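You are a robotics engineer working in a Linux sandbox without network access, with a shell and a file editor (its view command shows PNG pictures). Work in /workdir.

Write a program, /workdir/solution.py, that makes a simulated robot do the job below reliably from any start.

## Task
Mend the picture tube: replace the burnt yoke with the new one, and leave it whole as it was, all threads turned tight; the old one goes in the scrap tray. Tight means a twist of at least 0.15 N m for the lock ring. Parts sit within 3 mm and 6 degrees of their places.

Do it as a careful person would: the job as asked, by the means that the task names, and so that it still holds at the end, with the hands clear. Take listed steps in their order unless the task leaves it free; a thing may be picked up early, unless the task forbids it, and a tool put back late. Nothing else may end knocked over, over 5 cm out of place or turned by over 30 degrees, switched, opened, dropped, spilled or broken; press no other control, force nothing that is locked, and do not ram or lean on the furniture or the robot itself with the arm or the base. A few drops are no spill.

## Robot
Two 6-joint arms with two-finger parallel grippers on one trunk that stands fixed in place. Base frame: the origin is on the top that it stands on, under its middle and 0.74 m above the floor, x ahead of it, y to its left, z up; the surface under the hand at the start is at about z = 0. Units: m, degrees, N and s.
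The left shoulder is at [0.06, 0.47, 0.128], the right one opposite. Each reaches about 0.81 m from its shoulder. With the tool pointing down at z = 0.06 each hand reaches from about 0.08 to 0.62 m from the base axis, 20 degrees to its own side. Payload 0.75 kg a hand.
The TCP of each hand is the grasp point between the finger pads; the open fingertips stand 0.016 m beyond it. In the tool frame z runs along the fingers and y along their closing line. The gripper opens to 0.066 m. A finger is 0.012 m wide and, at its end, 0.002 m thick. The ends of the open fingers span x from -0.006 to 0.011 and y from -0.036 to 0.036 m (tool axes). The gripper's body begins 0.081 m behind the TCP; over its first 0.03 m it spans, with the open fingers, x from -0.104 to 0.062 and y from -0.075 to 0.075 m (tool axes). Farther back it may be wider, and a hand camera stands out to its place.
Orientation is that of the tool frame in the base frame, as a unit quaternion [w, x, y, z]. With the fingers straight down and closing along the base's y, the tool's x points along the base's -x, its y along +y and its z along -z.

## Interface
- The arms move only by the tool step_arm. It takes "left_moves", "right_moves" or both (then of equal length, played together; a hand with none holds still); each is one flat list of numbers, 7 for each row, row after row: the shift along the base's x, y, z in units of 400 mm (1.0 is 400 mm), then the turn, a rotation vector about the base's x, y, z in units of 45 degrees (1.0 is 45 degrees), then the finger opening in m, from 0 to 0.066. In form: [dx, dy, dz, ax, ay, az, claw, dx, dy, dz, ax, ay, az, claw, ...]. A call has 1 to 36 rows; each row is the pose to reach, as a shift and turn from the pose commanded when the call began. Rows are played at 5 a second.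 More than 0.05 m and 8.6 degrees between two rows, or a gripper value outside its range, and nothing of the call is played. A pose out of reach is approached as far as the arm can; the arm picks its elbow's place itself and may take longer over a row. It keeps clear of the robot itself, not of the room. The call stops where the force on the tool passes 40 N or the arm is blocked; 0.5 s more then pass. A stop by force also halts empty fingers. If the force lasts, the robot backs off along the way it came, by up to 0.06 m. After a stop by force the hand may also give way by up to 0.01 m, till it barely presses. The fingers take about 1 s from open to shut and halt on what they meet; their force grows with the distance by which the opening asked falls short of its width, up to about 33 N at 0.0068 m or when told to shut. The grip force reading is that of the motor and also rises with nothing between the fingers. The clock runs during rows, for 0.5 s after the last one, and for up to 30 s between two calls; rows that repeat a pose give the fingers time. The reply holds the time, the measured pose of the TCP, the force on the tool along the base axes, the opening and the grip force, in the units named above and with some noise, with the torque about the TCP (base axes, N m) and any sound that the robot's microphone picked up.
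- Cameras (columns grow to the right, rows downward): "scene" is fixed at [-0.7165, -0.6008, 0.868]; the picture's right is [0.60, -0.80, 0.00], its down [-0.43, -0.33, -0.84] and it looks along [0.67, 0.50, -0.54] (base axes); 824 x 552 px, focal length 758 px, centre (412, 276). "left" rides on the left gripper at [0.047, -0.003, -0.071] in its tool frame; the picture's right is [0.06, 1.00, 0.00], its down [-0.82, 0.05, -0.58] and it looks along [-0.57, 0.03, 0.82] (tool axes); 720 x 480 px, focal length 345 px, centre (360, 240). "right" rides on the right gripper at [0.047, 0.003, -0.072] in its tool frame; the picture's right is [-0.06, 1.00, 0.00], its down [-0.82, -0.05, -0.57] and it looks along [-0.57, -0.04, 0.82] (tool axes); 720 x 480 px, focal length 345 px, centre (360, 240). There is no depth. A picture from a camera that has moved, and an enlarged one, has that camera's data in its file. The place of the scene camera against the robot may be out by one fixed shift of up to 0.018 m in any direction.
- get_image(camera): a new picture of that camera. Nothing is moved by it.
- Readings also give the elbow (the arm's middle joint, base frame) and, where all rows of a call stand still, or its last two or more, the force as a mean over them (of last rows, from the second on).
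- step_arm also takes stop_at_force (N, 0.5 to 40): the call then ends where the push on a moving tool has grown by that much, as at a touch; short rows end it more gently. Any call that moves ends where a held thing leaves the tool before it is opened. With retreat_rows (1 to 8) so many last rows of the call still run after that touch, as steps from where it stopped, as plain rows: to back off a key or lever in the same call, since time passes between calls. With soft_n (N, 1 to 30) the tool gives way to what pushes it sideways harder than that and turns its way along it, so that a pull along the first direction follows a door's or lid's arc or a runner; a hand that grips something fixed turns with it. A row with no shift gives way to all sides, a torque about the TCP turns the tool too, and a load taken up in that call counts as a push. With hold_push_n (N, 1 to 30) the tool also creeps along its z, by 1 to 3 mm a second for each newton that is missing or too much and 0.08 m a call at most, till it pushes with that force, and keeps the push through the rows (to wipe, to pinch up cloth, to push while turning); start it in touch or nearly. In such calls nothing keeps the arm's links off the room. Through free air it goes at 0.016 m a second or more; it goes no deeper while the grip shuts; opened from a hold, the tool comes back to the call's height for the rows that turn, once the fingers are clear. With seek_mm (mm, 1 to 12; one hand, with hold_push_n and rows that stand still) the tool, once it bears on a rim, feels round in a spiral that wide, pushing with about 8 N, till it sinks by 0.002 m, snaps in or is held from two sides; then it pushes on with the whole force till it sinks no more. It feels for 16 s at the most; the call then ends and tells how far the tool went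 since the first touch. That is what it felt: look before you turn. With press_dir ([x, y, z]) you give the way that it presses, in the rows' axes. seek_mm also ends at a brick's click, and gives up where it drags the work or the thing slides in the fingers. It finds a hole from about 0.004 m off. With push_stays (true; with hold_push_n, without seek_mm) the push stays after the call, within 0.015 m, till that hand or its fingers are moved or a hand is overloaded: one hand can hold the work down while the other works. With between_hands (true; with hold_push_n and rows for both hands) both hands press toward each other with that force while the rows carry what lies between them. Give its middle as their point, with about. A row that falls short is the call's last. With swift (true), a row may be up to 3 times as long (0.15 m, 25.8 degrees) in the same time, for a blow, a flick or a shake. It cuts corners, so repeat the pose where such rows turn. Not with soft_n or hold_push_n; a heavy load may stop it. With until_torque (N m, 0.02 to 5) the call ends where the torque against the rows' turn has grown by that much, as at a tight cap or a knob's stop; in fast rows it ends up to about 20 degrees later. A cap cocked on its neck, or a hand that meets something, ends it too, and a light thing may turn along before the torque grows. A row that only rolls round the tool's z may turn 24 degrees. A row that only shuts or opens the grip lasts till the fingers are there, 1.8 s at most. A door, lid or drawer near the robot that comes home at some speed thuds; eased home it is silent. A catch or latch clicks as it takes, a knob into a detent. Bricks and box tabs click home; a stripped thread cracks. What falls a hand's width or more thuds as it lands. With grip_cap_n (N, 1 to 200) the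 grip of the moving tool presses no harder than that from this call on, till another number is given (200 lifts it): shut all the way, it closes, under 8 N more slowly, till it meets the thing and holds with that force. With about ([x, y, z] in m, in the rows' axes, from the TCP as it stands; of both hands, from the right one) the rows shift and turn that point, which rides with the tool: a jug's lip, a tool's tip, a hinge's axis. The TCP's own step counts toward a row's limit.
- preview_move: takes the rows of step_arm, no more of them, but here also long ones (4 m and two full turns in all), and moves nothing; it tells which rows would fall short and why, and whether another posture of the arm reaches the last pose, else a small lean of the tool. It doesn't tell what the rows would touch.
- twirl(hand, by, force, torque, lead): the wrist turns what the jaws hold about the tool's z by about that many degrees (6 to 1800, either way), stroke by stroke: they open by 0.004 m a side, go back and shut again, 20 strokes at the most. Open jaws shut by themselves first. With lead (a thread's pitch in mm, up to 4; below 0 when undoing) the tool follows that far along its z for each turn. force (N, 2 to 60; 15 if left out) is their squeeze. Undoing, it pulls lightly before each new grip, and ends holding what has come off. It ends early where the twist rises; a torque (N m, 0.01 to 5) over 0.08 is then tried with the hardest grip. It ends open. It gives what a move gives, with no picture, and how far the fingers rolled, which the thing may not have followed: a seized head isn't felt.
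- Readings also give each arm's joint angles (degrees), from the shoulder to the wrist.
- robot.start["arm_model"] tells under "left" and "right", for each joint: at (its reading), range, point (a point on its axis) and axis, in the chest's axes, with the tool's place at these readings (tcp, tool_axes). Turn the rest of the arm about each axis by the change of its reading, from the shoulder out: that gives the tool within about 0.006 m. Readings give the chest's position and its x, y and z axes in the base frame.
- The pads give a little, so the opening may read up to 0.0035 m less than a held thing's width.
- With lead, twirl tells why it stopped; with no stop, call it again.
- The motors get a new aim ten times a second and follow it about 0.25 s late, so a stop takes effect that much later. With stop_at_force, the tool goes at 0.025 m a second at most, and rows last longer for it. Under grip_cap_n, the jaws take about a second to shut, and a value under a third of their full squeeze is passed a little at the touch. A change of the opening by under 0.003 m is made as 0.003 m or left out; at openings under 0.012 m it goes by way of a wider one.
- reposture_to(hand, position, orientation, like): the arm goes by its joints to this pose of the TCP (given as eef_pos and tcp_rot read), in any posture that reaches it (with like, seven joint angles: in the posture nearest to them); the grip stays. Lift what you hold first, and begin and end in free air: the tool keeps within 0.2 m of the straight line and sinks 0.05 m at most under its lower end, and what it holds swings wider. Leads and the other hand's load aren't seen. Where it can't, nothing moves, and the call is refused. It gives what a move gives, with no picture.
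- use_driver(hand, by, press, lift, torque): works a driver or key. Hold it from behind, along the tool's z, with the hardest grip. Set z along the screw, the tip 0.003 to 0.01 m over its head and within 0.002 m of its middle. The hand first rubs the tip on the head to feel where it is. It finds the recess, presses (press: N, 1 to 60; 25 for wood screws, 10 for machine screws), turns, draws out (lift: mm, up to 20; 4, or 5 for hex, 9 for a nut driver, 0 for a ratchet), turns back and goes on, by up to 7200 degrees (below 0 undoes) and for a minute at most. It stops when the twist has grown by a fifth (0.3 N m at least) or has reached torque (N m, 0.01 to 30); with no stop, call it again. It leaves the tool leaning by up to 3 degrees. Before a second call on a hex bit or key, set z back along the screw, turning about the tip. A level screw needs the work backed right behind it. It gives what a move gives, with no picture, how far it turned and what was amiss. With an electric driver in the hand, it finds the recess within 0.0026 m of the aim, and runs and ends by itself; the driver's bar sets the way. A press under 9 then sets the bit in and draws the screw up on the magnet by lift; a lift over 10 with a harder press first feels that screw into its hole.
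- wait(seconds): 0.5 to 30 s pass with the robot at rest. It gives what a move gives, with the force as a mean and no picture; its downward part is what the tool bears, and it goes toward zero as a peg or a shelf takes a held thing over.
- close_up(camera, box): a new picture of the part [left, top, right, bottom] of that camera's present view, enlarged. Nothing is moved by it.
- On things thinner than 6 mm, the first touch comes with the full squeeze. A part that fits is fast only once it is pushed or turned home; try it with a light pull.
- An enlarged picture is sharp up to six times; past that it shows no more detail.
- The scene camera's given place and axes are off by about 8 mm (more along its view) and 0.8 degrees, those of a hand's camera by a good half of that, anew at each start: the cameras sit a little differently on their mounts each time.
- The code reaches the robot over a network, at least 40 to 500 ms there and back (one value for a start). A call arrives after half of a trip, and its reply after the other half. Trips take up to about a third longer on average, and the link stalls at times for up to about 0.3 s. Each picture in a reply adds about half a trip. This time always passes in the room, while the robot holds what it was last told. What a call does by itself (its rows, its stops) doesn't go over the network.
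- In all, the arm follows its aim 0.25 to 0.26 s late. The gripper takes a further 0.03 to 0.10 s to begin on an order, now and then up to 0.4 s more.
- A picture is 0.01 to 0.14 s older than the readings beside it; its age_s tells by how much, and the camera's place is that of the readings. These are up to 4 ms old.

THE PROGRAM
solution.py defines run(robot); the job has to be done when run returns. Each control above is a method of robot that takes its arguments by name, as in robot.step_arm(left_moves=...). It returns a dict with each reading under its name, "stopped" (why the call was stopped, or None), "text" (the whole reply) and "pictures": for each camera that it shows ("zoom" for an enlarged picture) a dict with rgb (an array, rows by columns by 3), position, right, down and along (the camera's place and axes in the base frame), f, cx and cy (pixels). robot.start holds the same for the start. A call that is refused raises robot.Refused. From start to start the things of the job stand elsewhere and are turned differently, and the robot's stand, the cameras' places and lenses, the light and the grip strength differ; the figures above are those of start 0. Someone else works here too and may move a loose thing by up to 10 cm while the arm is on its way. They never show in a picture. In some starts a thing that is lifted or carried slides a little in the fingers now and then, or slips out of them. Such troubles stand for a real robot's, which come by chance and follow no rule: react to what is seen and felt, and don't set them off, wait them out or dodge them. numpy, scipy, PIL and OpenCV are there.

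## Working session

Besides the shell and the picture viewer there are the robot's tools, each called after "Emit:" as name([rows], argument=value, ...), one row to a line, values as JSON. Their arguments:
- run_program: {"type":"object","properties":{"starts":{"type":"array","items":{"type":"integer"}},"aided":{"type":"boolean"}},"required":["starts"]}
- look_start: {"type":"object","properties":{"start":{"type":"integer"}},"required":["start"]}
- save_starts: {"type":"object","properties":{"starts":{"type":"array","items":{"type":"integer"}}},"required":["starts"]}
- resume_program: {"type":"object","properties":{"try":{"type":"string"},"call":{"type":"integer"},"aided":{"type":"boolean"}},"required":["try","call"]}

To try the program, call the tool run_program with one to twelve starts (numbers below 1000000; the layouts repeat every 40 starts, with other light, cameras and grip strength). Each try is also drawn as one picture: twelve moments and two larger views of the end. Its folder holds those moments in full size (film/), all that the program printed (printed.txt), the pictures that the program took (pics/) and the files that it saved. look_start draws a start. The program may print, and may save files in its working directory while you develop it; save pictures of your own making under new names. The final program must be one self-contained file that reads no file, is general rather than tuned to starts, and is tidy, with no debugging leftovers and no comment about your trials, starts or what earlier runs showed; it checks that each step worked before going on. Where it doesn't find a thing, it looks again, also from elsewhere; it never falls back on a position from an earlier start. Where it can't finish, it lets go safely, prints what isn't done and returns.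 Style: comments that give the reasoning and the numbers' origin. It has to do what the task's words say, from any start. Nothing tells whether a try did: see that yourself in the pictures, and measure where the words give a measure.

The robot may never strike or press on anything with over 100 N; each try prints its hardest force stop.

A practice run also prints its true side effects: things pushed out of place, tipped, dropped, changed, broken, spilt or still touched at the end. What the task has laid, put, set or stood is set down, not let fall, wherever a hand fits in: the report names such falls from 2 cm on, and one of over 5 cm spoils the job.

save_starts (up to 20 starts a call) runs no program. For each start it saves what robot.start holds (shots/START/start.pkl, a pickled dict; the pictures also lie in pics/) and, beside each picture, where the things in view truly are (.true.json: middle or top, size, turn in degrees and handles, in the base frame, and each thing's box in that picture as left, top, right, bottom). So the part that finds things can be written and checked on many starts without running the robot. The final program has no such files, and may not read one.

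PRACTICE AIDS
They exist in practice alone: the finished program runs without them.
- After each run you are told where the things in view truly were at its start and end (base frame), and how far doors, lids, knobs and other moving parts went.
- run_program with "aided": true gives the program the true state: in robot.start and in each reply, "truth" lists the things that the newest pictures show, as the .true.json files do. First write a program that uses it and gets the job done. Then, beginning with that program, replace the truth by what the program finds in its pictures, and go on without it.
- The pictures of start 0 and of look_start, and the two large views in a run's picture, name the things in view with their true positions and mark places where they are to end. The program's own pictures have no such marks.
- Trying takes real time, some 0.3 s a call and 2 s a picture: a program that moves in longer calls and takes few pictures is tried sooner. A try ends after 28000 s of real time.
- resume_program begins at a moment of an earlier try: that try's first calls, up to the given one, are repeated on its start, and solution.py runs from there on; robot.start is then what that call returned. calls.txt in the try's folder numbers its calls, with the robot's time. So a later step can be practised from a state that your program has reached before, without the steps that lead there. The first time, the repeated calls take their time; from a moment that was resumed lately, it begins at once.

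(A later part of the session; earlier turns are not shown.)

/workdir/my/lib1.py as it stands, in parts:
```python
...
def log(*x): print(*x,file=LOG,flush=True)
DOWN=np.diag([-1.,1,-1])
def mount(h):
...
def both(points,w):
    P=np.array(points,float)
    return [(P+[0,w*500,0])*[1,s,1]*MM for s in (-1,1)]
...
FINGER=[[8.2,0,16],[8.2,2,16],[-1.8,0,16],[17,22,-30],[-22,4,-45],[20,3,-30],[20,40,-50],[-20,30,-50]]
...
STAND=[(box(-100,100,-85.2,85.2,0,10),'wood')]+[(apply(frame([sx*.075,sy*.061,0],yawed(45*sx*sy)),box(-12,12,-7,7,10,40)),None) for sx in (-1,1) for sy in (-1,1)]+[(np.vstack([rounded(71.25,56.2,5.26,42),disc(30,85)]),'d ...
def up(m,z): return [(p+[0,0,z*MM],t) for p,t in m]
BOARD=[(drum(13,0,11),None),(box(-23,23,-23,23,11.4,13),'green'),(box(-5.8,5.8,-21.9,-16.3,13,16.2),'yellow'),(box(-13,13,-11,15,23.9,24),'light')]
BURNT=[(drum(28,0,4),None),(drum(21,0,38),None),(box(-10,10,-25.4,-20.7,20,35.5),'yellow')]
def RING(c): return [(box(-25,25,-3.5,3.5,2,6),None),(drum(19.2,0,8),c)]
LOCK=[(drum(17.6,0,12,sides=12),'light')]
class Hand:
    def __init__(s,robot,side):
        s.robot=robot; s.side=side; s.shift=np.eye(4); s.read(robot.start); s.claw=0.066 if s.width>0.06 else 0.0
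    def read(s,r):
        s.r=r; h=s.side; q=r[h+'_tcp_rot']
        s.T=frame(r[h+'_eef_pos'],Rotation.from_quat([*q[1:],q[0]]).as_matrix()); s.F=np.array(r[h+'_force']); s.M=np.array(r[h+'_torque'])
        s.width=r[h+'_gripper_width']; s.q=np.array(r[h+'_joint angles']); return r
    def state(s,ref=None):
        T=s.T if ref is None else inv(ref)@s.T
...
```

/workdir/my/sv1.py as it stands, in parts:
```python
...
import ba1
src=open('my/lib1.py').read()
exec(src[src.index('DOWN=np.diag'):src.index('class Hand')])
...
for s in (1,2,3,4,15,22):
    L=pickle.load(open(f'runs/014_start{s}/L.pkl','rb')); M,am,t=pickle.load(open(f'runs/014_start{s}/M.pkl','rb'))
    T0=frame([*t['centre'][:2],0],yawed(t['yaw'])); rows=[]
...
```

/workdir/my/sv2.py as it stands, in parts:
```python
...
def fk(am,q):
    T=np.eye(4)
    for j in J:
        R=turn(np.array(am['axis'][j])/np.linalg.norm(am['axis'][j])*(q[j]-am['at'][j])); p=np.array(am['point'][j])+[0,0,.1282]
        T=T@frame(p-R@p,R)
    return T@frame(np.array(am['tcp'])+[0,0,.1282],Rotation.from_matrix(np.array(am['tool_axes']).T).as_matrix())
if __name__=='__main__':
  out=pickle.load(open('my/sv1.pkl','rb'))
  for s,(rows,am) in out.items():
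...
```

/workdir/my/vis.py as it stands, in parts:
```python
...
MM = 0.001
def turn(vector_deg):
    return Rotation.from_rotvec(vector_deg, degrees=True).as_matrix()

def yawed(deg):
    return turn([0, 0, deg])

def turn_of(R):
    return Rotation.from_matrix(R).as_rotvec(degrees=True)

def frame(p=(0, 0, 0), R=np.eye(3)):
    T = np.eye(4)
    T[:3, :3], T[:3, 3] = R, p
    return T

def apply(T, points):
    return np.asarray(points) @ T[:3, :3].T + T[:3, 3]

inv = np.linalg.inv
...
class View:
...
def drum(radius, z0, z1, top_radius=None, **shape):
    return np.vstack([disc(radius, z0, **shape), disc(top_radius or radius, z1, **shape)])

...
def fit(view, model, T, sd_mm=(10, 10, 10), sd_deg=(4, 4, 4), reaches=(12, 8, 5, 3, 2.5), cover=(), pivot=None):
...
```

```bash
cd /workdir && cat > my/sv3.py <<'E'
import sys; sys.path.insert(0,'my')
from sv2 import *
def jac(a,q):
    T=fk(a,q); C=[]
    for j in J:
        d=np.zeros(7); d[j]=.01; U=fk(a,q+d); C.append(np.r_[(U[:3,3]-T[:3,3])*1e3,turn_of(U[:3,:3]@T[:3,:3].T)]/.01)
    return np.array(C).T
def diff(A,B): return np.r_[(A[:3,3]-B[:3,3])*1e3,turn_of(A[:3,:3]@B[:3,:3].T)]
if __name__=='__main__':
  for s in (1,3,22):
    M,am,t=pickle.load(open(f'runs/014_start{s}/M.pkl','rb')); prev=None
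    print('start',s)
    for m in M:
        if m['side']!='right': continue
        a=am['right']; Jm=jac(a,m['q']); e=np.linalg.solve(Jm,diff(m['aim'],m['T']))
        dq=(m['q']-m['q0'])[J]
        if s!=22 or 1: print('dq',np.round(dq,1),'aim-q',e,'cart',np.round(diff(m['aim'],m['T']),1),'F',m['F'],m['stop'] or '')
    if s==3: break
E
python3 my/sv3.py | tr -s ' '
```

```text
start 1
dq [ 19.4 -15.2 23.8 0.5 -7.6 -70. ] aim-q [ 0.13 -1.38 1.01 -0.43 -1.08 -0.17] cart [-0.4 -2.9 2.5 1.2 -0.9 0.2] F [3.2 6.2 5.4] 
dq [ 2.7 4. 9.2 0. -14.8 19.8] aim-q [ 0.28 0.5 0.67 -0.42 -1.16 0.76] cart [ 0.7 3.1 -6.6 -0.1 -0.4 -0.5] F [0.5 1. 3.4] 
dq [-10.9 -12.1 16.4 -0.1 -2.7 -42.4] aim-q [-0.1 -0.92 0.73 -0.37 -1.37 -0.18] cart [ 1.8 -0.4 0.7 1.2 -1.1 0.1] F [2.8 4.6 3.3] 
dq [ -6.6 -15. 19.7 0.2 -4.9 4.2] aim-q [ 0.48 -0.66 0.88 -0.51 -1.55 0.96] cart [ 0.7 0.9 -2.3 0.8 -1.2 -0.5] F [2.1 4.9 3. ] 
dq [ -0.1 0.9 11.7 0. -14. -0.1] aim-q [ 0.64 1.3 0.79 -0.59 -2.02 1.17] cart [ 1.7 2.9 -8.6 -0.4 -0.4 -0.4] F [ 0.2 -0.9 4.3] 
dq [-61.7 6.7 -37. -0.3 31.4 -76.6] aim-q [ 0.46 -0.35 0.84 -0.24 -1.67 0.53] cart [ 3. 0.7 -2.9 -0.4 -1.1 -0.1] F [-5. 0.8 -3.9] 
dq [ -4.9 -0.1 19.5 0. -18.8 -4.1] aim-q [ 0.59 -0.88 1.06 -0.21 -1.84 0.65] cart [ 1.4 1.5 -1.9 -0.6 -1.6 -0. ] F [ 4.7 -1.2 2.7] 
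dq [ -0.3 24.6 -45.2 -0.1 20. -12.1] aim-q [ 0.23 -0.54 1.03 -0.1 -1.55 0.23] cart [ 1.8 0.8 -1.8 -0.3 -1. -0. ] F [-6.6 1.9 -6.5] 
dq [ 38. -39.3 35.8 0.4 3.4 61.4] aim-q [ 1.11 -0.97 1.38 -0.49 -1.36 1.15] cart [-1.3 1. -4.2 -0. -1.1 -0.2] F [4.7 1.2 3.7] 
dq [ 17. 32.1 -33.2 -0.2 1. -18. ] aim-q [ 0.27 -0.28 0.86 -0.39 -1.48 0.04] cart [ 1.8 2. -2.7 0.3 -0.9 0.1] F [-4.3 -3.8 -6.3] 
dq [28.3 0.3 5.4 0.2 -6.1 68.9] aim-q [ 0.47 0.15 0.59 -0.62 -1.22 0.63] cart [ 0.5 3.4 -3.9 0.2 -0.7 -0.3] F [-0.6 -3.2 -1.9] 
dq [ 2.9 34.2 -39.1 -0.8 5.4 -140.2] aim-q [-0. -0.47 0.93 0.22 -1.51 -0.26] cart [ 0.1 2.7 -0.6 1.1 -0.1 0.3] F [ -3.7 -11.3 -7.1] 
dq [ -4.3 -36.2 36.6 0.8 -0.2 138.6] aim-q [ 0.04 -1.55 1.34 -0.54 -0.94 0.35] cart [-0.2 -4.8 1.9 0.9 -0.9 -0.5] F [2.5 6.4 2.8] 
dq [ 0.4 0.9 11.6 0.3 -11.5 25.3] aim-q [ 0.09 0.46 0.85 -0.35 -1.21 0.74] cart [ 1.6 2.4 -7.2 -0.2 -0.3 -0.7] F [0.4 1.4 4.1] 
dq [ 0.2 0.4 -2.2 1.3 -0.9 11.5] aim-q [ 0.06 0.54 -0.33 -0.25 -0.93 0.38] cart [ 2.4 5. -1.5 0.6 -0.5 -0.4] F [-1.3 -5.9 -4.2] 
dq [-1.7 0. -0.1 -0.9 3.7 -7.9] aim-q [-0.14 -0.63 0.09 -0.33 -0.72 -0.12] cart [ 2. -0.1 3. 1. -0.8 -0.1] F [ 0.1 -1. -3.4] 
dq [ 3.5 -0.1 2.8 -0.7 -3.7 2. ] aim-q [ 0.21 -0.01 0.6 -0.42 -1.03 0.3 ] cart [ 0.8 1.6 -3.2 0.3 -0.5 -0.1] F [1.1 3.3 4. ] 
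dq [-2.1 0. -3.6 1.2 1.9 -1.7] aim-q [-0.04 -1.05 -0.29 -0.28 -0.61 -0.03] cart [ 1.2 -0.3 7.6 1.7 -0.9 -0.1] F [-1.4 0.2 -4.6] 
dq [ 0.2 0. 4.2 -1. -4. 3.5] aim-q [ 0.03 -1.01 0.55 -0.22 -0.88 0.44] cart [ 0.3 -1. 3.1 1.2 -0.7 -0.4] F [3.1 7.2 3.9] 
dq [ 1.9 2.2 -8.1 -0.3 5.9 2.3] aim-q [ 0.05 0.69 -0.47 -0.2 -0.09 -0.06] cart [ 1.5 3.1 -1.8 -0.2 -0.1 0.1] F [-1.5 -6.3 -5.5] 
dq [-0.9 -3.1 7.8 -0.6 -5.6 -4.7] aim-q [-0.12 -1.09 0.51 -0.28 -0.83 -0.13] cart [ 1.2 -1.7 3.7 1.2 -0.7 -0. ] F [2.3 6.9 3.9] 
dq [ 2. 2.4 -6.1 1.5 5.5 8.8] aim-q [ 0.1 0.72 -0.57 -0.03 -0.3 0.42] cart [ 0.8 4.4 -1.4 0.1 -0.1 -0.3] F [-1.3 -6.9 -5.6] 
dq [-0.8 -3.4 6.8 -1.7 -4.8 -1.1] aim-q [-0.24 -1.27 0.75 -0.31 -0.99 0.13] cart [ 1.8 -2.5 3.4 1.3 -0.8 -0.4] F [1.8 7. 3.8] 
dq [-0.5 -0.1 1.3 0.1 -1. -7.4] aim-q [-0.04 -0.47 0.77 -0.39 -1.09 -0.29] cart [ 1.6 -0.1 -1.3 0.6 -0.6 0.2] F [0.9 4.7 2.1] 
dq [ 1.5 4.2 -6.6 0.5 3.9 -1.1] aim-q [ 0.26 0.67 -0.38 -0.23 -0.43 -0.32] cart [ 0.5 4.3 -2.1 0.1 -0.2 0.5] F [-2.1 -6.1 -3.8] 
dq [-0.9 0.1 -0.9 0.4 0.1 -2.2] aim-q [-0.16 0.32 0.02 -0.21 -0.92 -0.22] cart [ 2.8 3.2 -2.1 0.5 -0.4 0. ] F [-1.7 -6. -4.3] 
dq [-3.1 -0.1 -0.1 0. 0.3 -0.7] aim-q [-0.11 -1.32 0.58 -0.55 -0.44 -0.12] cart [ 1.2 -4.1 4.9 0.9 -0.9 -0.1] F [2. 7.4 2.5] 
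dq [ 3.4 -0.9 1.4 -1.1 -2. 3.8] aim-q [ 0.05 -1.52 0.9 -0.34 -1.23 0.19] cart [ 0.2 -2.2 4.5 1.7 -0.9 -0.2] F [1.6 7.8 5. ] 
dq [-3.7 0.7 1. 3.1 -2.2 -6. ] aim-q [-0.04 0.61 0.54 -0.33 -0.88 -0.1 ] cart [ 2.3 2.2 -6.6 -0.4 -0.2 -0. ] F [0.5 0.9 3.3] 
dq [ 4.5 0. -2.8 -1.9 3.5 12.9] aim-q [ 0.2 -0.6 -0.27 -0.47 -0.33 0.47] cart [ 0.5 0.2 5. 1. -0.8 -0.3] F [ 0.9 -1.8 -4.7] 
dq [ -2.5 0. 1.5 -0.7 -1.7 -10.9] aim-q [-0.18 0.53 0.54 -0.19 -0.98 -0.13] cart [ 2.8 2.4 -6. -0.2 -0.2 -0.1] F [0. 1.3 2.7] 
dq [ 2.6 0. -0.4 0.6 3.6 13.4] aim-q [ 0.18 -0.09 -0.29 -0.12 -0.48 0.64] cart [ 0. 2.4 1.9 0.8 -0.4 -0.5] F [-0.3 -3.4 -4.9] 
dq [-3.6 0. -2.4 0.2 1.9 -3.9] aim-q [-0.25 0.28 -0.28 0.07 -0.4 -0.01] cart [ 2.1 2.3 -0.3 0.4 -0.1 -0.2] F [-2.1 -5.4 -5.3] 
dq [ 2.5 -1.1 2. -1.4 -1.9 0. ] aim-q [ 0.2 -1.48 0.88 -0.33 -1.19 0.47] cart [-0.7 -2. 4.2 1.6 -0.9 -0.3] F [2.9 8.1 4.9] 
dq [-3.3 -0.3 5. 0.8 -3.8 -6.6] aim-q [-0.13 -0.91 0.45 -0.15 -0.84 -0.13] cart [ 1. -0.9 2.9 1.2 -0.6 -0. ] F [1.7 6.5 3.3] 
dq [ 0.2 0. -1.9 0.8 0.6 -0.4] aim-q [ 0.06 0.66 -0.46 0.11 -0.41 -0.12] cart [ 0.9 4.3 -1.5 0.2 0. 0.2] F [-2.5 -6. -5.3] 
dq [-1.1 0.1 -0.6 0.6 1. 4.3] aim-q [-0.13 -0.36 -0.26 -0.15 -0.62 0.2 ] cart [ 2. 1.4 3.4 1.1 -0.6 -0.4] F [-1.8 -3.4 -4.7] 
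dq [ 4.1 -0.1 1.3 -1.2 -3.9 -3.8] aim-q [ 0.1 0.26 0.74 -0.31 -1.06 -0.13] cart [ 1.1 1.9 -5.4 -0. -0.3 0.2] F [1.1 2.5 3.6] 
dq [ -1. 0. -0.8 0. 3.8 -87.2] aim-q [ 0. -0.65 -0.06 -0.45 -1.04 0.03] cart [ 2.2 1.6 4. 1.5 -1. -0.1] F [-1.1 -2.5 -3.9] 
dq [ 0.2 0. -0.8 -0.6 0.6 -79.7] aim-q [-0.14 -0.73 0.78 0.2 -1.76 -0.31] cart [ 0.8 2. 0.1 1.7 -0.4 0.2] F [-0.4 0.4 0.2] 
dq [-0.2 0. 0. 0.6 -0.1 79.1] aim-q [ 0.07 -0.68 0.75 -0.46 -1.6 0.45] cart [ 1.7 1.3 0. 1.3 -0.9 -0.5] F [-1. 0.2 -0.3] 
dq [-0.1 0. 0.1 0. -0.4 90.2] aim-q [ 0.12 -0.62 0.6 -0.4 -1.15 0.47] cart [ 0.9 0.5 0.5 1. -0.8 -0.4] F [0.8 3.9 2.3] 
dq [ 0.3 -0.1 0.3 -0.7 -0.6 90. ] aim-q [-0.21 -0.59 0.38 0.41 -0.68 0.41] cart [-0.2 -0.1 1.5 1. 0.1 -0.6] F [1.7 4. 2.4] 
dq [ 0.2 0. -0.1 -0.1 0.9 70.3] aim-q [-0.43 -0.59 0.53 0.38 -1.51 -0.03] cart [ 1.9 1.8 0.6 1.6 -0.1 -0.3] F [-0.9 -3.6 -4.1] 
dq [ 0. 0. 0.1 0.1 -0.9 -99.7] aim-q [-0.39 -0.51 0.35 0.36 -0.56 -0.34] cart [ 0.9 -0.6 1.2 0.8 0.1 0. ] F [1.8 1.8 0.9] 
dq [-66.9 -14.9 -1.7 0.4 16. -66.8] aim-q [ 0.31 0.02 0.61 -0.14 -0.85 0.37] cart [ 2.1 1. -3. -0.1 -0.2 -0.1] F [-4.1 0. -6.1] 
start 3
dq [ 32.9 4.4 -0.6 0.2 -3.6 -56.5] aim-q [ 0.49 0.2 -0.14 -0.46 -0.74 -0.06] cart [ 0.2 3.7 -0.4 0.5 -0.6 0.4] F [-1.5 -5. -4. ] 
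dq [ 3. 6.1 8.1 -0.1 -14.4 20.1] aim-q [ 0.32 0.2 0.35 -0.26 -0.93 0.56] cart [-0.2 2.8 -3.1 0.3 -0.4 -0.3] F [ 0.1 -0.1 1.7] 
dq [-10.9 -12.2 16.3 0. -3. -42.6] aim-q [-0.03 -1.19 0.6 -0.36 -0.97 -0.02] cart [ 0.8 -1.5 2.8 1.2 -1.1 -0. ] F [2.3 4.5 0.9] 
dq [ -6.5 -15.2 19.7 0.1 -4.9 4.3] aim-q [ 0.51 -0.79 0.77 -0.5 -1.19 0.91] cart [ 0. 0.2 -1.2 0.7 -1.1 -0.4] F [2.9 3.2 2.7] 
dq [ 0.2 1.1 12.1 -0.1 -14.2 0.4] aim-q [ 0.12 0.99 0.31 -0.25 -1.38 0.32] cart [ 2.3 2.5 -5.1 -0.1 -0.2 -0.1] F [-0.2 0.3 3.9] 
dq [-61.7 6.2 -37. -0.1 31.6 -76.5] aim-q [-0.06 -0.21 0.35 -0.26 -1.32 -0.15] cart [ 3. -1.5 -1. -0.4 -1.1 0. ] F [-4.1 0.8 -4.2] 
dq [ -4.6 0. 19.1 0. -18.7 -4.2] aim-q [-0.05 -0.77 1.06 -0.26 -1.68 0.18] cart [ 0.4 -1.2 -2.3 -0.5 -1.3 -0.2] F [4. 0.1 3.3] 
dq [ -1. 24.2 -44. -0.4 19.3 -12.5] aim-q [ 0.18 -0.01 -0.39 0.2 -0.5 0.09] cart [ 2.9 1.2 2. -0. -0.9 0.1] F [-6.5 2. -5. ] 
dq [ 37.8 -39.5 35.1 0.6 4.2 61.1] aim-q [ 1.5 -0.27 0.79 -0.47 -1.21 1.47] cart [ 0.7 3.1 -3.2 -0.1 -0.8 -0.1] F [3.3 0.7 3.3] 
dq [ 16.9 32.9 -33.7 -0.1 1.1 -18.1] aim-q [ 0.56 -0.4 0.84 -0.33 -1.44 0.24] cart [ 0.2 3. -1.9 0.4 -1. 0.2] F [-3.7 -4.3 -5.5] 
dq [28.9 0.8 5.1 0. -6.1 69.5] aim-q [ 0.13 -0.35 0.69 -0.25 -1.12 0.23] cart [ 0.5 1.2 -1.5 0.6 -0.5 -0.2] F [-1.2 -5.1 -2.8] 
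dq [ 2.5 33.6 -38.2 -0.4 5. -140.6] aim-q [ 0.04 -0.56 0.32 0.13 -1.07 -0.2 ] cart [-0.2 2.1 3.1 1.3 -0.3 0.3] F [ -3.5 -10.7 -5.5] 
dq [ -4. -36.1 36.5 0.4 -0.2 138.8] aim-q [-0.1 -1.6 0.63 -0.32 -0.27 0.21] cart [-0.5 -5.9 5.7 1.1 -0.7 -0.4] F [2.3 5.1 3. ] 
dq [ 0.1 1.3 11. 0.2 -11.4 25.5] aim-q [ 0.21 0.02 0.81 -0.1 -0.77 0.23] cart [-0.7 0.6 -4.4 -0.1 -0.1 -0. ] F [-0.2 0.4 3.4] 
dq [ 0.3 0.1 -2. 1.4 -1. 11.2] aim-q [ 0.13 0.31 -0.56 -0.17 -0.38 0.23] cart [ 1.1 3.5 1.1 0.5 -0.4 -0.1] F [-1.3 -5.1 -4.1] 
dq [-1.8 0.1 -0.2 -0.5 3.7 -8.2] aim-q [-0.03 -0.89 -0.11 -0.57 -0.21 0.06] cart [ 1.5 -1.9 5.6 0.9 -1. -0.2] F [-1.6 -1.6 -2.7] 
dq [ 3.6 -0.1 2.8 -0.7 -3.5 2.3] aim-q [ 0.15 -0.27 0.55 -0.5 -0.8 0.07] cart [ 1. 0.2 -1.4 0.3 -0.6 0. ] F [1.2 3.4 3.6] 
dq [-1.8 0. -3.3 1. 1.7 -1.5] aim-q [-0.41 -1.35 -0.54 -0.2 -0.12 -0.47] cart [ 2.4 -2.5 10.7 1.8 -0.9 0. ] F [-1.2 1. -3. ] 
dq [ 0. -0.1 3.7 -0.6 -3.6 3.4] aim-q [-0.13 -1.3 0.7 -0.62 -0.86 0.24] cart [ 2.1 -2.9 4. 1.1 -1.1 -0.4] F [1. 5.2 4. ] 
dq [ 1.8 2.3 -7.8 -0.5 5.8 2. ] aim-q [ 0.07 0.35 -0.7 -0.43 0.06 0.13] cart [ 1.8 2.1 1.4 0.1 -0.5 -0.1] F [-2. -5.8 -5. ] 
dq [-0.8 -3.1 7.4 -0.6 -5.3 -4.4] aim-q [-0.25 -1.49 0.68 -0.42 -0.94 -0.28] cart [ 2. -3.1 5.2 1.5 -1. -0. ] F [1.3 6.2 4.1] 
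dq [ 1.9 2.5 -5.9 1.3 5.2 8.7] aim-q [ 0.17 0.28 -0.53 -0.02 -0.06 0.39] cart [-0.2 2.5 1. 0.3 -0.1 -0.2] F [-1.5 -6. -5.1] 
dq [-0.9 -3.6 7. -1.7 -4.7 -1.2] aim-q [-0.1 -1.53 0.65 -0.31 -0.95 0.17] cart [ 0.9 -2.6 5.4 1.6 -0.9 -0.3] F [1.5 6.4 3.5] 
dq [-0.4 -0.1 1.2 0. -1. -7.4] aim-q [-0.06 -0.68 0.68 -0.22 -0.95 -0.29] cart [ 0.9 -0.6 0.3 0.8 -0.5 0.2] F [1.3 3.7 3.4] 
dq [ 1.5 4.5 -6.4 0.7 3.5 -1.3] aim-q [ 0.24 0.2 -0.72 -0.28 0.13 -0.09] cart [ 0.2 2.2 2.5 0.3 -0.4 0.3] F [-2.2 -6. -4.6] 
dq [-1.2 0.1 -0.8 0.3 0. -2.3] aim-q [ 0.09 -0.07 -0.41 -0.16 -0.42 0.04] cart [ 0.8 2.3 2.5 0.8 -0.4 0. ] F [-1.8 -4.6 -3.6] 
dq [-3. -0.5 0. 0. 0.5 -0.6] aim-q [ 0.03 -1.41 0.25 -0.36 -0.16 0.05] cart [-0.3 -3.8 7.2 1.1 -0.8 -0.1] F [2.2 6.3 2.6] 
dq [ 3.6 -1.3 1.8 -1.1 -2.4 4. ] aim-q [ 0.05 -1.22 -0.12 -0.35 -0.35 0.18] cart [ 0.4 -1.7 8. 1.5 -0.8 -0.2] F [1.8 5.3 3.4] 
dq [-3.9 1.2 0.4 3.1 -1.6 -6. ] aim-q [ 0.12 0.54 0.23 -0.23 -0.58 -0.08] cart [ 1. 2.3 -4.6 -0.3 -0.1 0.1] F [0. 0.1 2.9] 
dq [ 4.6 -0.1 -2.9 -1.8 3.5 12.9] aim-q [ 0.29 -0.65 -0.48 -0.55 -0.15 0.3 ] cart [ 0.2 0.1 6.4 1.1 -0.9 -0.1] F [ 0.8 -1.6 -3.2] 
dq [ -2.6 0. 2. -0.5 -2. -10.8] aim-q [ 0.02 0.37 -0.16 -0.48 -0.48 -0.12] cart [ 2.5 2.3 -1.4 0.1 -0.5 0.1] F [-0.2 0.5 4.1] 
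dq [ 2.8 0. -1.2 0.1 4.1 13.5] aim-q [ 0.16 -0.13 -0.34 -0.05 -0.32 0.38] cart [-0.3 1.9 2.4 0.7 -0.3 -0.2] F [-1.3 -5.1 -4. ] 
dq [-3.9 0.1 -2.1 0.6 1.6 -4.2] aim-q [ 0.09 0.12 -0.41 -0.17 -0.03 0.03] cart [ 0.5 1.4 1.4 0.2 -0.3 0. ] F [-2. -5.7 -4.9] 
dq [ 2.4 -1.2 2.2 -1.2 -2.2 0. ] aim-q [ 0.43 -1.73 0.63 -0.56 -0.78 0.41] cart [-1.7 -3.1 7. 1.6 -1.1 -0.1] F [2.9 6.4 3.9] 
dq [-2.9 -0.3 5. 0.4 -3.7 -6.4] aim-q [-0.06 -1.11 0.13 -0.22 -0.41 -0.22] cart [ 0.5 -1.7 5.8 1.2 -0.7 0.1] F [1.1 6.2 3. ] 
dq [ 0. 0.4 -2.3 0.9 1.1 -0.6] aim-q [ 0.24 0.21 -0.48 -0.08 -0.38 0.05] cart [ 0.1 3.4 1.2 0.6 -0.3 0.2] F [-1.6 -6. -4. ] 
dq [-0.9 0.1 -0.6 0.6 0.5 4.2] aim-q [-0.1 -0.85 -0.31 -0.22 -0.17 0.34] cart [ 1.1 -1. 6.6 1.1 -0.7 -0.5] F [-0.8 -2. -3.6] 
dq [ 4.1 -0.2 1.8 -1.4 -3.8 -3.4] aim-q [ 0.06 -0.16 0.29 -0.18 -0.75 -0.32] cart [ 0.7 1.2 -0.5 0.5 -0.4 0.4] F [1.1 2.3 3.1] 
dq [ -0.9 0.1 -1.3 -0.1 3.9 -87.2] aim-q [ 0.01 -1.15 -0.01 -0.33 -0.82 -0.16] cart [ 1.1 -0.2 6.7 1.8 -0.9 0.1] F [-0.3 -0.9 -2.6] 
dq [ 0.3 -0.1 -0.1 -0.5 0. -79.4] aim-q [-0.34 -1.04 0.03 0.26 -0.78 -0.76] cart [ 1.1 -0.2 5.9 1.8 -0.3 0.5] F [-0.2 -1.2 -2.5] 
dq [-0.3 0. -0.1 0.4 0.1 78.9] aim-q [-0.08 -1.09 0.22 -0.1 -0.98 0.23] cart [ 0.8 -0.1 5.2 1.7 -0.7 -0.3] F [-0.8 -0.4 -2.9] 
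dq [-0.1 0. 0. 0.1 -0.2 89.8] aim-q [ 0.09 -1.04 0.23 -0.21 -0.67 0.58] cart [-0.1 -0.8 4.9 1.3 -0.7 -0.5] F [2.1 4.3 3. ] 
dq [ 0. -0.1 0. -0.1 -0.3 90.1] aim-q [ 0.09 -0.99 0.19 -0.13 -0.47 0.42] cart [-0.5 -1.2 4.9 1.2 -0.5 -0.3] F [1.2 1.5 1.5] 
dq [ 0.3 0. 0. -0.2 0.4 70.1] aim-q [-0.23 -0.94 0.15 0.14 -0.76 0.3 ] cart [ 0.8 -0.3 4.7 1.5 -0.4 -0.5] F [-1.2 -0.5 -2.3] 
dq [ -0.1 -0.1 0.3 0.1 -0.7 -99.4] aim-q [-0.15 -0.85 -0.17 0. -0.07 -0.26] cart [ 0.4 -1.5 5.9 1. -0.3 0.1] F [1.4 4.9 2.9] 
dq [-66.7 -14.9 -2.1 0.4 15.9 -66.7] aim-q [ 0.23 -0.24 0.39 -0.38 -0.24 0.08] cart [-0.6 -0.3 -0.9 -0.3 -0.1 0. ] F [-4.5 0.1 -5.5] 
```

```bash
cd /workdir && cat > my/sv4.py <<'E'
import sys; sys.path.insert(0,'my')
from sv2 import *
src=open('my/lib1.py').read()
exec(src[src.index('DOWN=np.diag'):src.index('class Hand')])
TUBE=STAND+up(BURNT,85)+up(RING('red'),129)+up(RING('green'),137)+up(RING('blue'),145)+up(LOCK,153)+[(drum(13,165,174),None)]+up(BOARD,174)
out=pickle.load(open('my/sv1.pkl','rb'))
import os
if not os.path.exists('my/sv4.pkl'):
  D={}
  for s,(rows,am) in out.items():
    L=[l for l in pickle.load(open(f'runs/014_start{s}/L.pkl','rb')) if l['tag']=='survey']; t=pickle.load(open(f'runs/014_start{s}/M.pkl','rb'))[2]
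    T0=frame([*t['centre'][:2],0],yawed(t['yaw']))
    for l,r in zip(L,rows):
        v=View(l['pic'],l['shift']); cov=[apply(r['tool'],c) for c in both(FINGER,l['w'])]
        T,q,info=fit(v,TUBE,inv(r['X'])@T0,30,5,(4,3,2.5),cover=cov,pivot=r['tool'][:3,3]); g=info['good']
        if q>.7: D.setdefault((s,l['side']),[]).append(dict(q=l['q'],cam=v.T,P=info['P'][g],N=info['N'][g],E=info['E'][g],T0=T0,am=am[l['side']],tool=r['tool']))
  pickle.dump(D,open('my/sv4.pkl','wb'))
D=pickle.load(open('my/sv4.pkl','rb'))
def run(free,verbose=False):
  tot=[]
  for key,R in D.items():
    if len(R)<8: continue
    a=R[0]['am']
    sd=np.r_[[2,1,1,3,3,3],[4]*3,[.5]*3,[2]*3,[1,1,1]]*np.repeat(free,[6,3,3,3,3])+1e-4
    def res(x,split=False):
        o=[]
        for r in R:
            dq=np.zeros(7); dq[J]=x[:6]; q=r['q']; F=fk(a,q)
            rad=np.hypot(F[0,3]-.06,abs(F[1,3])-.47)
            dq[1]+=x[15]*(rad-.4)/.2; dq[3]+=x[16]*np.cos(np.radians(q[1]+q[3]-90)); 
            C=frame(x[6:9]*MM)@fk(a,q+dq)@inv(F)@r['cam']@frame(x[12:15]*MM,turn(x[9:12]))
            p=apply(inv(C)@r['T0'],r['P']); o.append(np.sum((345.2*p[:,:2]/p[:,2:]+[359.5,239.5]-r['E'])*r['N'],1))
        return o if split else np.concatenate(o)
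    f=least_squares(lambda y:np.r_[res(y*sd)/2,y],np.zeros(18)); x=f.x*sd
    o=res(x,True); tot.append(np.sqrt(np.mean(np.concatenate(o)**2)))
    if verbose: print(key,x,'\n    ',np.array([np.sqrt(np.mean(k**2)) for k in o]))
  print(free,np.array(tot))
run([1,0,0,0,0],True); run([1,1,0,0,0]); run([1,0,1,0,0]); run([1,0,1,1,0]);run([1,0,0,0,1]); run([1,1,1,1,1],True)
E
time python3 my/sv4.py | tr -s ' '
python3 - <<'E'
import sys; sys.path.insert(0,'/workdir/my')
import os; os.chdir('/workdir')
from sv3 import *
DOWN=np.diag([-1.,1,-1])
for s in (1,3,4):
    M,am,t=pickle.load(open(f'runs/014_start{s}/M.pkl','rb')); M=[m for m in M if m['side']=='right']
    d=DOWN.T@M[0]['T0'][:3,:3]; print(s,turn_of(d),M[0]['T0'][:3,3])
    for m in M[-8:-1]:
        A=m['aim']@frame(R=d); print(diff(m['aim'],m['T'])[3:],diff(A,m['T'])[3:])
E
```

```text
(1, 'right') [ 0.14 -0.02 0.46 0.58 -1.09 0.02 -0. -0. -0. 0. 0. 0. 0. -0. -0. 0. -0. 0. ] 
 [0.61 0.91 0.56 0.85 1.23 0.69 0.62 0.88 0.65 0.67 0.55 1.33 0.67]
(2, 'right') [-0.29 0.19 0.06 0.13 0.15 0.32 0. -0. -0. -0. 0. 0. 0. 0. 0. -0. 0. 0. ] 
 [0.64 0.51 0.51 0.58 0.79 0.67 0.53 0.67 0.53 0.48 0.52 0.61 0.57]
(3, 'right') [ 2.39 0.13 -0.16 -3.92 -2.09 1.58 -0. -0. 0. 0. 0. 0. 0. -0. -0. 0. 0. 0. ] 
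 [0.99 1.28 1.13 1.36 1.42 1.15 1.34 0.99 0.94 0.89 0.93 2.09 1.02]
(4, 'right') [-0.77 -1.2 1.12 4.22 -2. 1.76 -0. -0. -0. 0. 0. 0. 0. -0. -0. 0. -0. 0. ] 
 [0.93 1.14 0.84 1.64 1.75 2.26 2.22 2.98 1.26 1.73 0.97 1.05 1.13]
(15, 'right') [-0.22 0.73 -0.84 -0.55 1.69 -0.3 0. 0. 0. -0. -0. -0. -0. 0. 0. -0. -0. 0. ] 
 [0.66 0.72 0.55 0.72 0.73 0.72 0.62 0.84 0.61 0.73 0.67 0.46 0.71]
(15, 'left') [ 1.75 -0.25 0.09 -1.77 -3.21 -2.89 -0. 0. -0. -0. 0. 0. -0. 0. 0. 0. -0. 0. ] 
 [0.91 0.97 1.1 0.88 1.39 0.97 1.09 0.84 0.74 0.69 0.77]
(22, 'right') [ 0.97 0.74 -0.52 -2.79 -0.29 3.36 -0. 0. 0. 0. 0. 0. 0. 0. 0. -0. -0. 0. ] 
 [0.7 0.7 0.49 1.07 1.04 0.59 0.36 0.76 0.63 0.72 0.58 0.55 0.61]
(22, 'left') [-0.51 0.11 -0.22 1.97 0.37 1.1 -0. 0. -0. 0. -0. -0. -0. -0. -0. 0. -0. 0. ] 
 [0.63 0.6 0.48 0.73 1.05 0.83 0.77 1.19 0.71 0.71 0.79 0.67 0.77]
[1, 0, 0, 0, 0] [0.82 0.58 1.25 1.44 0.66 0.96 0.67 0.72]
[1, 1, 0, 0, 0] [0.65 0.57 0.83 0.71 0.6 0.55 0.64 0.54]
[1, 0, 1, 0, 0] [0.64 0.55 1.11 1.11 0.59 0.96 0.66 0.59]
[1, 0, 1, 1, 0] [0.51 0.53 0.94 1.08 0.58 0.95 0.65 0.52]
[1, 0, 0, 0, 1] [0.76 0.58 1.19 1.31 0.65 0.93 0.61 0.63]
(1, 'right') [ 0.02 0.18 -0.61 0.38 -0.78 0.21 -1.9 -0.21 -1.24 -0.18 0.15 0.1 0.17 -1.36 -0.71 0.01 0.5 0. ] 
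 [0.46 0.4 0.46 0.44 0.71 0.52 0.48 0.51 0.52 0.46 0.4 0.51 0.45]
(2, 'right') [ 0.02 0.19 -0.08 0.01 0.26 0.42 1.54 -0.3 -0.6 -0.19 0.05 0.09 0.12 -0.79 -0.11 -0.03 0.02 0. ] 
 [0.58 0.41 0.53 0.49 0.67 0.6 0.53 0.53 0.52 0.48 0.44 0.44 0.51]
(3, 'right') [ 1.14 0.28 -0.39 -4.12 -2.21 1.51 -9.48 2.91 2.02 -0.07 0.09 0.15 -0.6 -1.74 -1.24 0.07 0.21 0. ] 
 [0.39 0.4 0.43 0.46 0.62 0.64 0.48 0.53 0.62 0.54 0.39 0.56 0.37]
(4, 'right') [-1.56 -0.12 0.07 4.27 -2.11 1.4 -7.23 -4.79 1.45 0.05 0.23 0.2 -1.29 -0.24 0.42 -0.09 -0.03 0. ] 
 [0.53 0.4 0.48 0.5 0.69 0.64 0.69 0.51 0.62 0.65 0.43 0.64 0.5 ]
(15, 'right') [ 0.1 0.54 -0.44 -0.62 1.83 -0.21 2.12 0.7 -0.77 -0.19 -0. -0.02 -0.2 -1.27 0.03 -0.07 -0.41 0. ] 
 [0.6 0.52 0.45 0.68 0.62 0.47 0.46 0.5 0.62 0.55 0.55 0.43 0.48]
(15, 'left') [ 0.48 -0.03 0.68 -1.9 -3.37 -2.93 -12.04 -0.86 -0.46 -0.08 -0.1 -0.02 1.24 0.66 -1.08 0.03 -0.66 0. ] 
 [0.48 0.43 0.46 0.51 0.64 0.55 0.37 0.43 0.58 0.46 0.44]
(22, 'right') [ 0.75 0.71 -0.03 -2.78 -0.31 3.31 -1.56 0.61 0.42 -0.02 -0.03 0.06 0.24 -0.36 0.17 -0.16 -0.47 0. ] 
 [0.62 0.56 0.48 0.88 0.66 0.61 0.52 0.62 0.57 0.72 0.5 0.47 0.56]
(22, 'left') [-0.56 0.26 -0.55 1.89 0.33 1.03 -1.3 0.85 0.29 -0.02 -0.05 -0.11 0.39 -0.57 -0.31 0.07 0.14 0. ] 
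 [0.51 0.42 0.43 0.47 0.58 0.46 0.47 0.52 0.61 0.4 0.54 0.41 0.54]
[1, 1, 1, 1, 1] [0.48 0.51 0.48 0.55 0.53 0.48 0.58 0.48]
1 [ 0.46  0.34 -0.11] [ 0.3  -0.18  0.35]
[ 1.51 -1.   -0.09] [ 1.74 -1.52  0.03]
[ 1.68 -0.35  0.2 ] [ 2.24 -0.22  0.31]
[ 1.29 -0.94 -0.45] [ 1.52 -1.46 -0.34]
[ 0.97 -0.76 -0.41] [ 0.44 -0.99 -0.29]
[ 0.97  0.09 -0.57] [ 0.75  0.62 -0.46]
[ 1.61 -0.14 -0.34] [ 2.03  0.25 -0.24]
[0.8  0.11 0.  ] [0.34 0.46 0.11]
3 [ 0.11  0.34 -0.11] [ 0.28 -0.31  0.35]
[ 1.76 -0.95  0.13] [ 1.69 -1.3   0.25]
[ 1.79 -0.31  0.46] [ 2.12 -0.44  0.57]
[ 1.71 -0.7  -0.31] [ 1.64 -1.05 -0.19]
[ 1.32 -0.69 -0.51] [ 0.97 -0.62 -0.4 ]
[ 1.16 -0.55 -0.34] [ 1.23 -0.19 -0.23]
[ 1.51 -0.38 -0.51] [ 1.87 -0.32 -0.39]
[ 1.03 -0.34  0.11] [0.92 0.   0.23]
4 [0.34 0.46 0.  ] [ 0.29 -0.3   0.37]
[ 1.43 -0.86  0.02] [ 1.5  -1.43  0.02]
[ 1.63 -0.51  0.46] [ 2.2  -0.54  0.46]
[ 1.51 -1.   -0.34] [ 1.58 -1.57 -0.34]
[ 1.17 -0.65 -0.26] [ 0.6  -0.72 -0.25]
[ 1.28 -0.1  -0.31] [ 1.21  0.46 -0.32]
[ 1.75 -0.48 -0.18] [ 2.26 -0.22 -0.19]
[ 1.38 -0.23  0.23] [1.03 0.23 0.22]
real	1m35.533s
user	2m1.830s
sys	0m0.672s
```

```bash
cd /workdir && ls runs/014_start2/pics | head -30; ls runs/010_start0/pics/*.png | tr '\n' ' '; cat my/mont.py my/crop.py; python3 my/mont.py my/a.png 3 600 $(ls runs/014_start2/pics/*right.png | sed -n '3,5p') $(ls runs/014_start15/pics/*left.png | sed -n '3,5p')
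```

```text
000_left.json
000_left.png
000_right.json
000_right.png
000_scene.json
000_scene.png
001_right.json
001_right.png
003_right.json
003_right.png
006_right.json
006_right.png
008_right.json
008_right.png
010_right.json
010_right.png
013_right.json
013_right.png
015_right.json
015_right.png
018_right.json
018_right.png
020_right.json
020_right.png
023_right.json
023_right.png
025_right.json
025_right.png
027_right.json
027_right.png
runs/010_start0/pics/042_right.png runs/010_start0/pics/044_scene.png runs/010_start0/pics/055_right.png runs/010_start0/pics/059_right.png runs/010_start0/pics/060_zoom.png runs/010_start0/pics/063_right.png runs/010_start0/pics/064_zoom.png runs/010_start0/pics/068_right.png runs/010_start0/pics/080_right.png runs/010_start0/pics/081_zoom.png runs/010_start0/pics/084_right.png runs/010_start0/pics/088_right.png runs/010_start0/pics/092_right.png runs/010_start0/pics/095_right.png runs/010_start0/pics/098_right.png runs/010_start0/pics/099_zoom.png import sys
from PIL import Image, ImageDraw
def mont(files,out,cols=2,w=None):
    ims=[Image.open(f).convert('RGB') for f in files]
    if w: ims=[i.resize((w,int(i.height*w/i.width)),Image.LANCZOS) for i in ims]
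    W=max(i.width for i in ims);H=max(i.height for i in ims)
    rows=(len(ims)+cols-1)//cols
    M=Image.new('RGB',(W*cols,H*rows))
    d=ImageDraw.Draw(M)
    for k,i in enumerate(ims):
        M.paste(i,((k%cols)*W,(k//cols)*H)); d.text(((k%cols)*W+3,(k//cols)*H+3),'/'.join(files[k].split('/')[-3:]),fill=(255,0,255))
    M.save(out)
if __name__=='__main__':
    mont(sys.argv[4:],sys.argv[1],int(sys.argv[2]),int(sys.argv[3]) or None)
import sys
from PIL import Image, ImageDraw
def crop(f,box,s,out,step=20):
    im=Image.open(f).convert('RGB').crop(box); im=im.resize((im.width*s,im.height*s),Image.BICUBIC)
    d=ImageDraw.Draw(im)
    for x in range((box[0]//step+1)*step,box[2],step):
        d.line([((x-box[0])*s,0),((x-box[0])*s,8)],fill=(255,0,255)); d.text(((x-box[0])*s+2,8),str(x),fill=(255,0,255))
    for y in range((box[1]//step+1)*step,box[3],step):
        d.line([(0,(y-box[1])*s),(8,(y-box[1])*s)],fill=(255,0,255)); d.text((9,(y-box[1])*s),str(y),fill=(255,0,255))
    im.save(out)
if __name__=='__main__':
    crop(sys.argv[1],[int(x) for x in sys.argv[2:6]],int(sys.argv[6]),sys.argv[7] if len(sys.argv)>7 else 'my/a.png')
```

View /workdir/my/a.png

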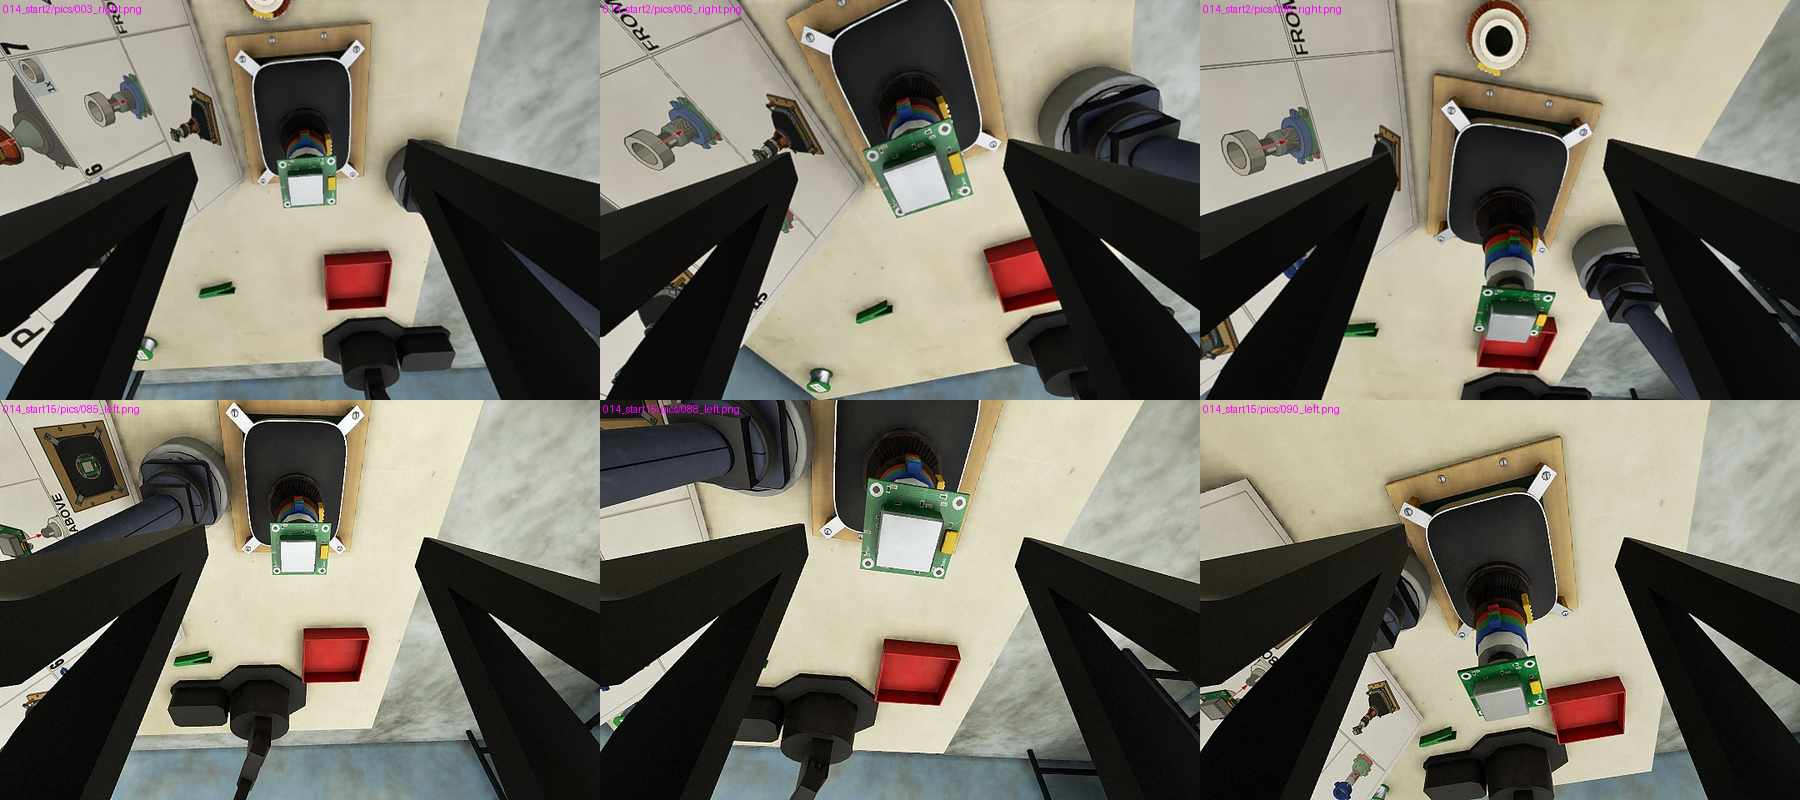

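```bash
cd /workdir && python3 my/mont.py my/a.png 3 600 runs/010_start0/pics/{055_right,059_right,060_zoom,064_zoom,081_zoom,098_right}.png;  python3 my/mont.py my/b.png 5 380 shots/{1,2,5,7,9,11,13,15,17,20,22,24,27,30,33,36,37,38,39,19}/pics/000_scene.png
```

```text
(no output)
```

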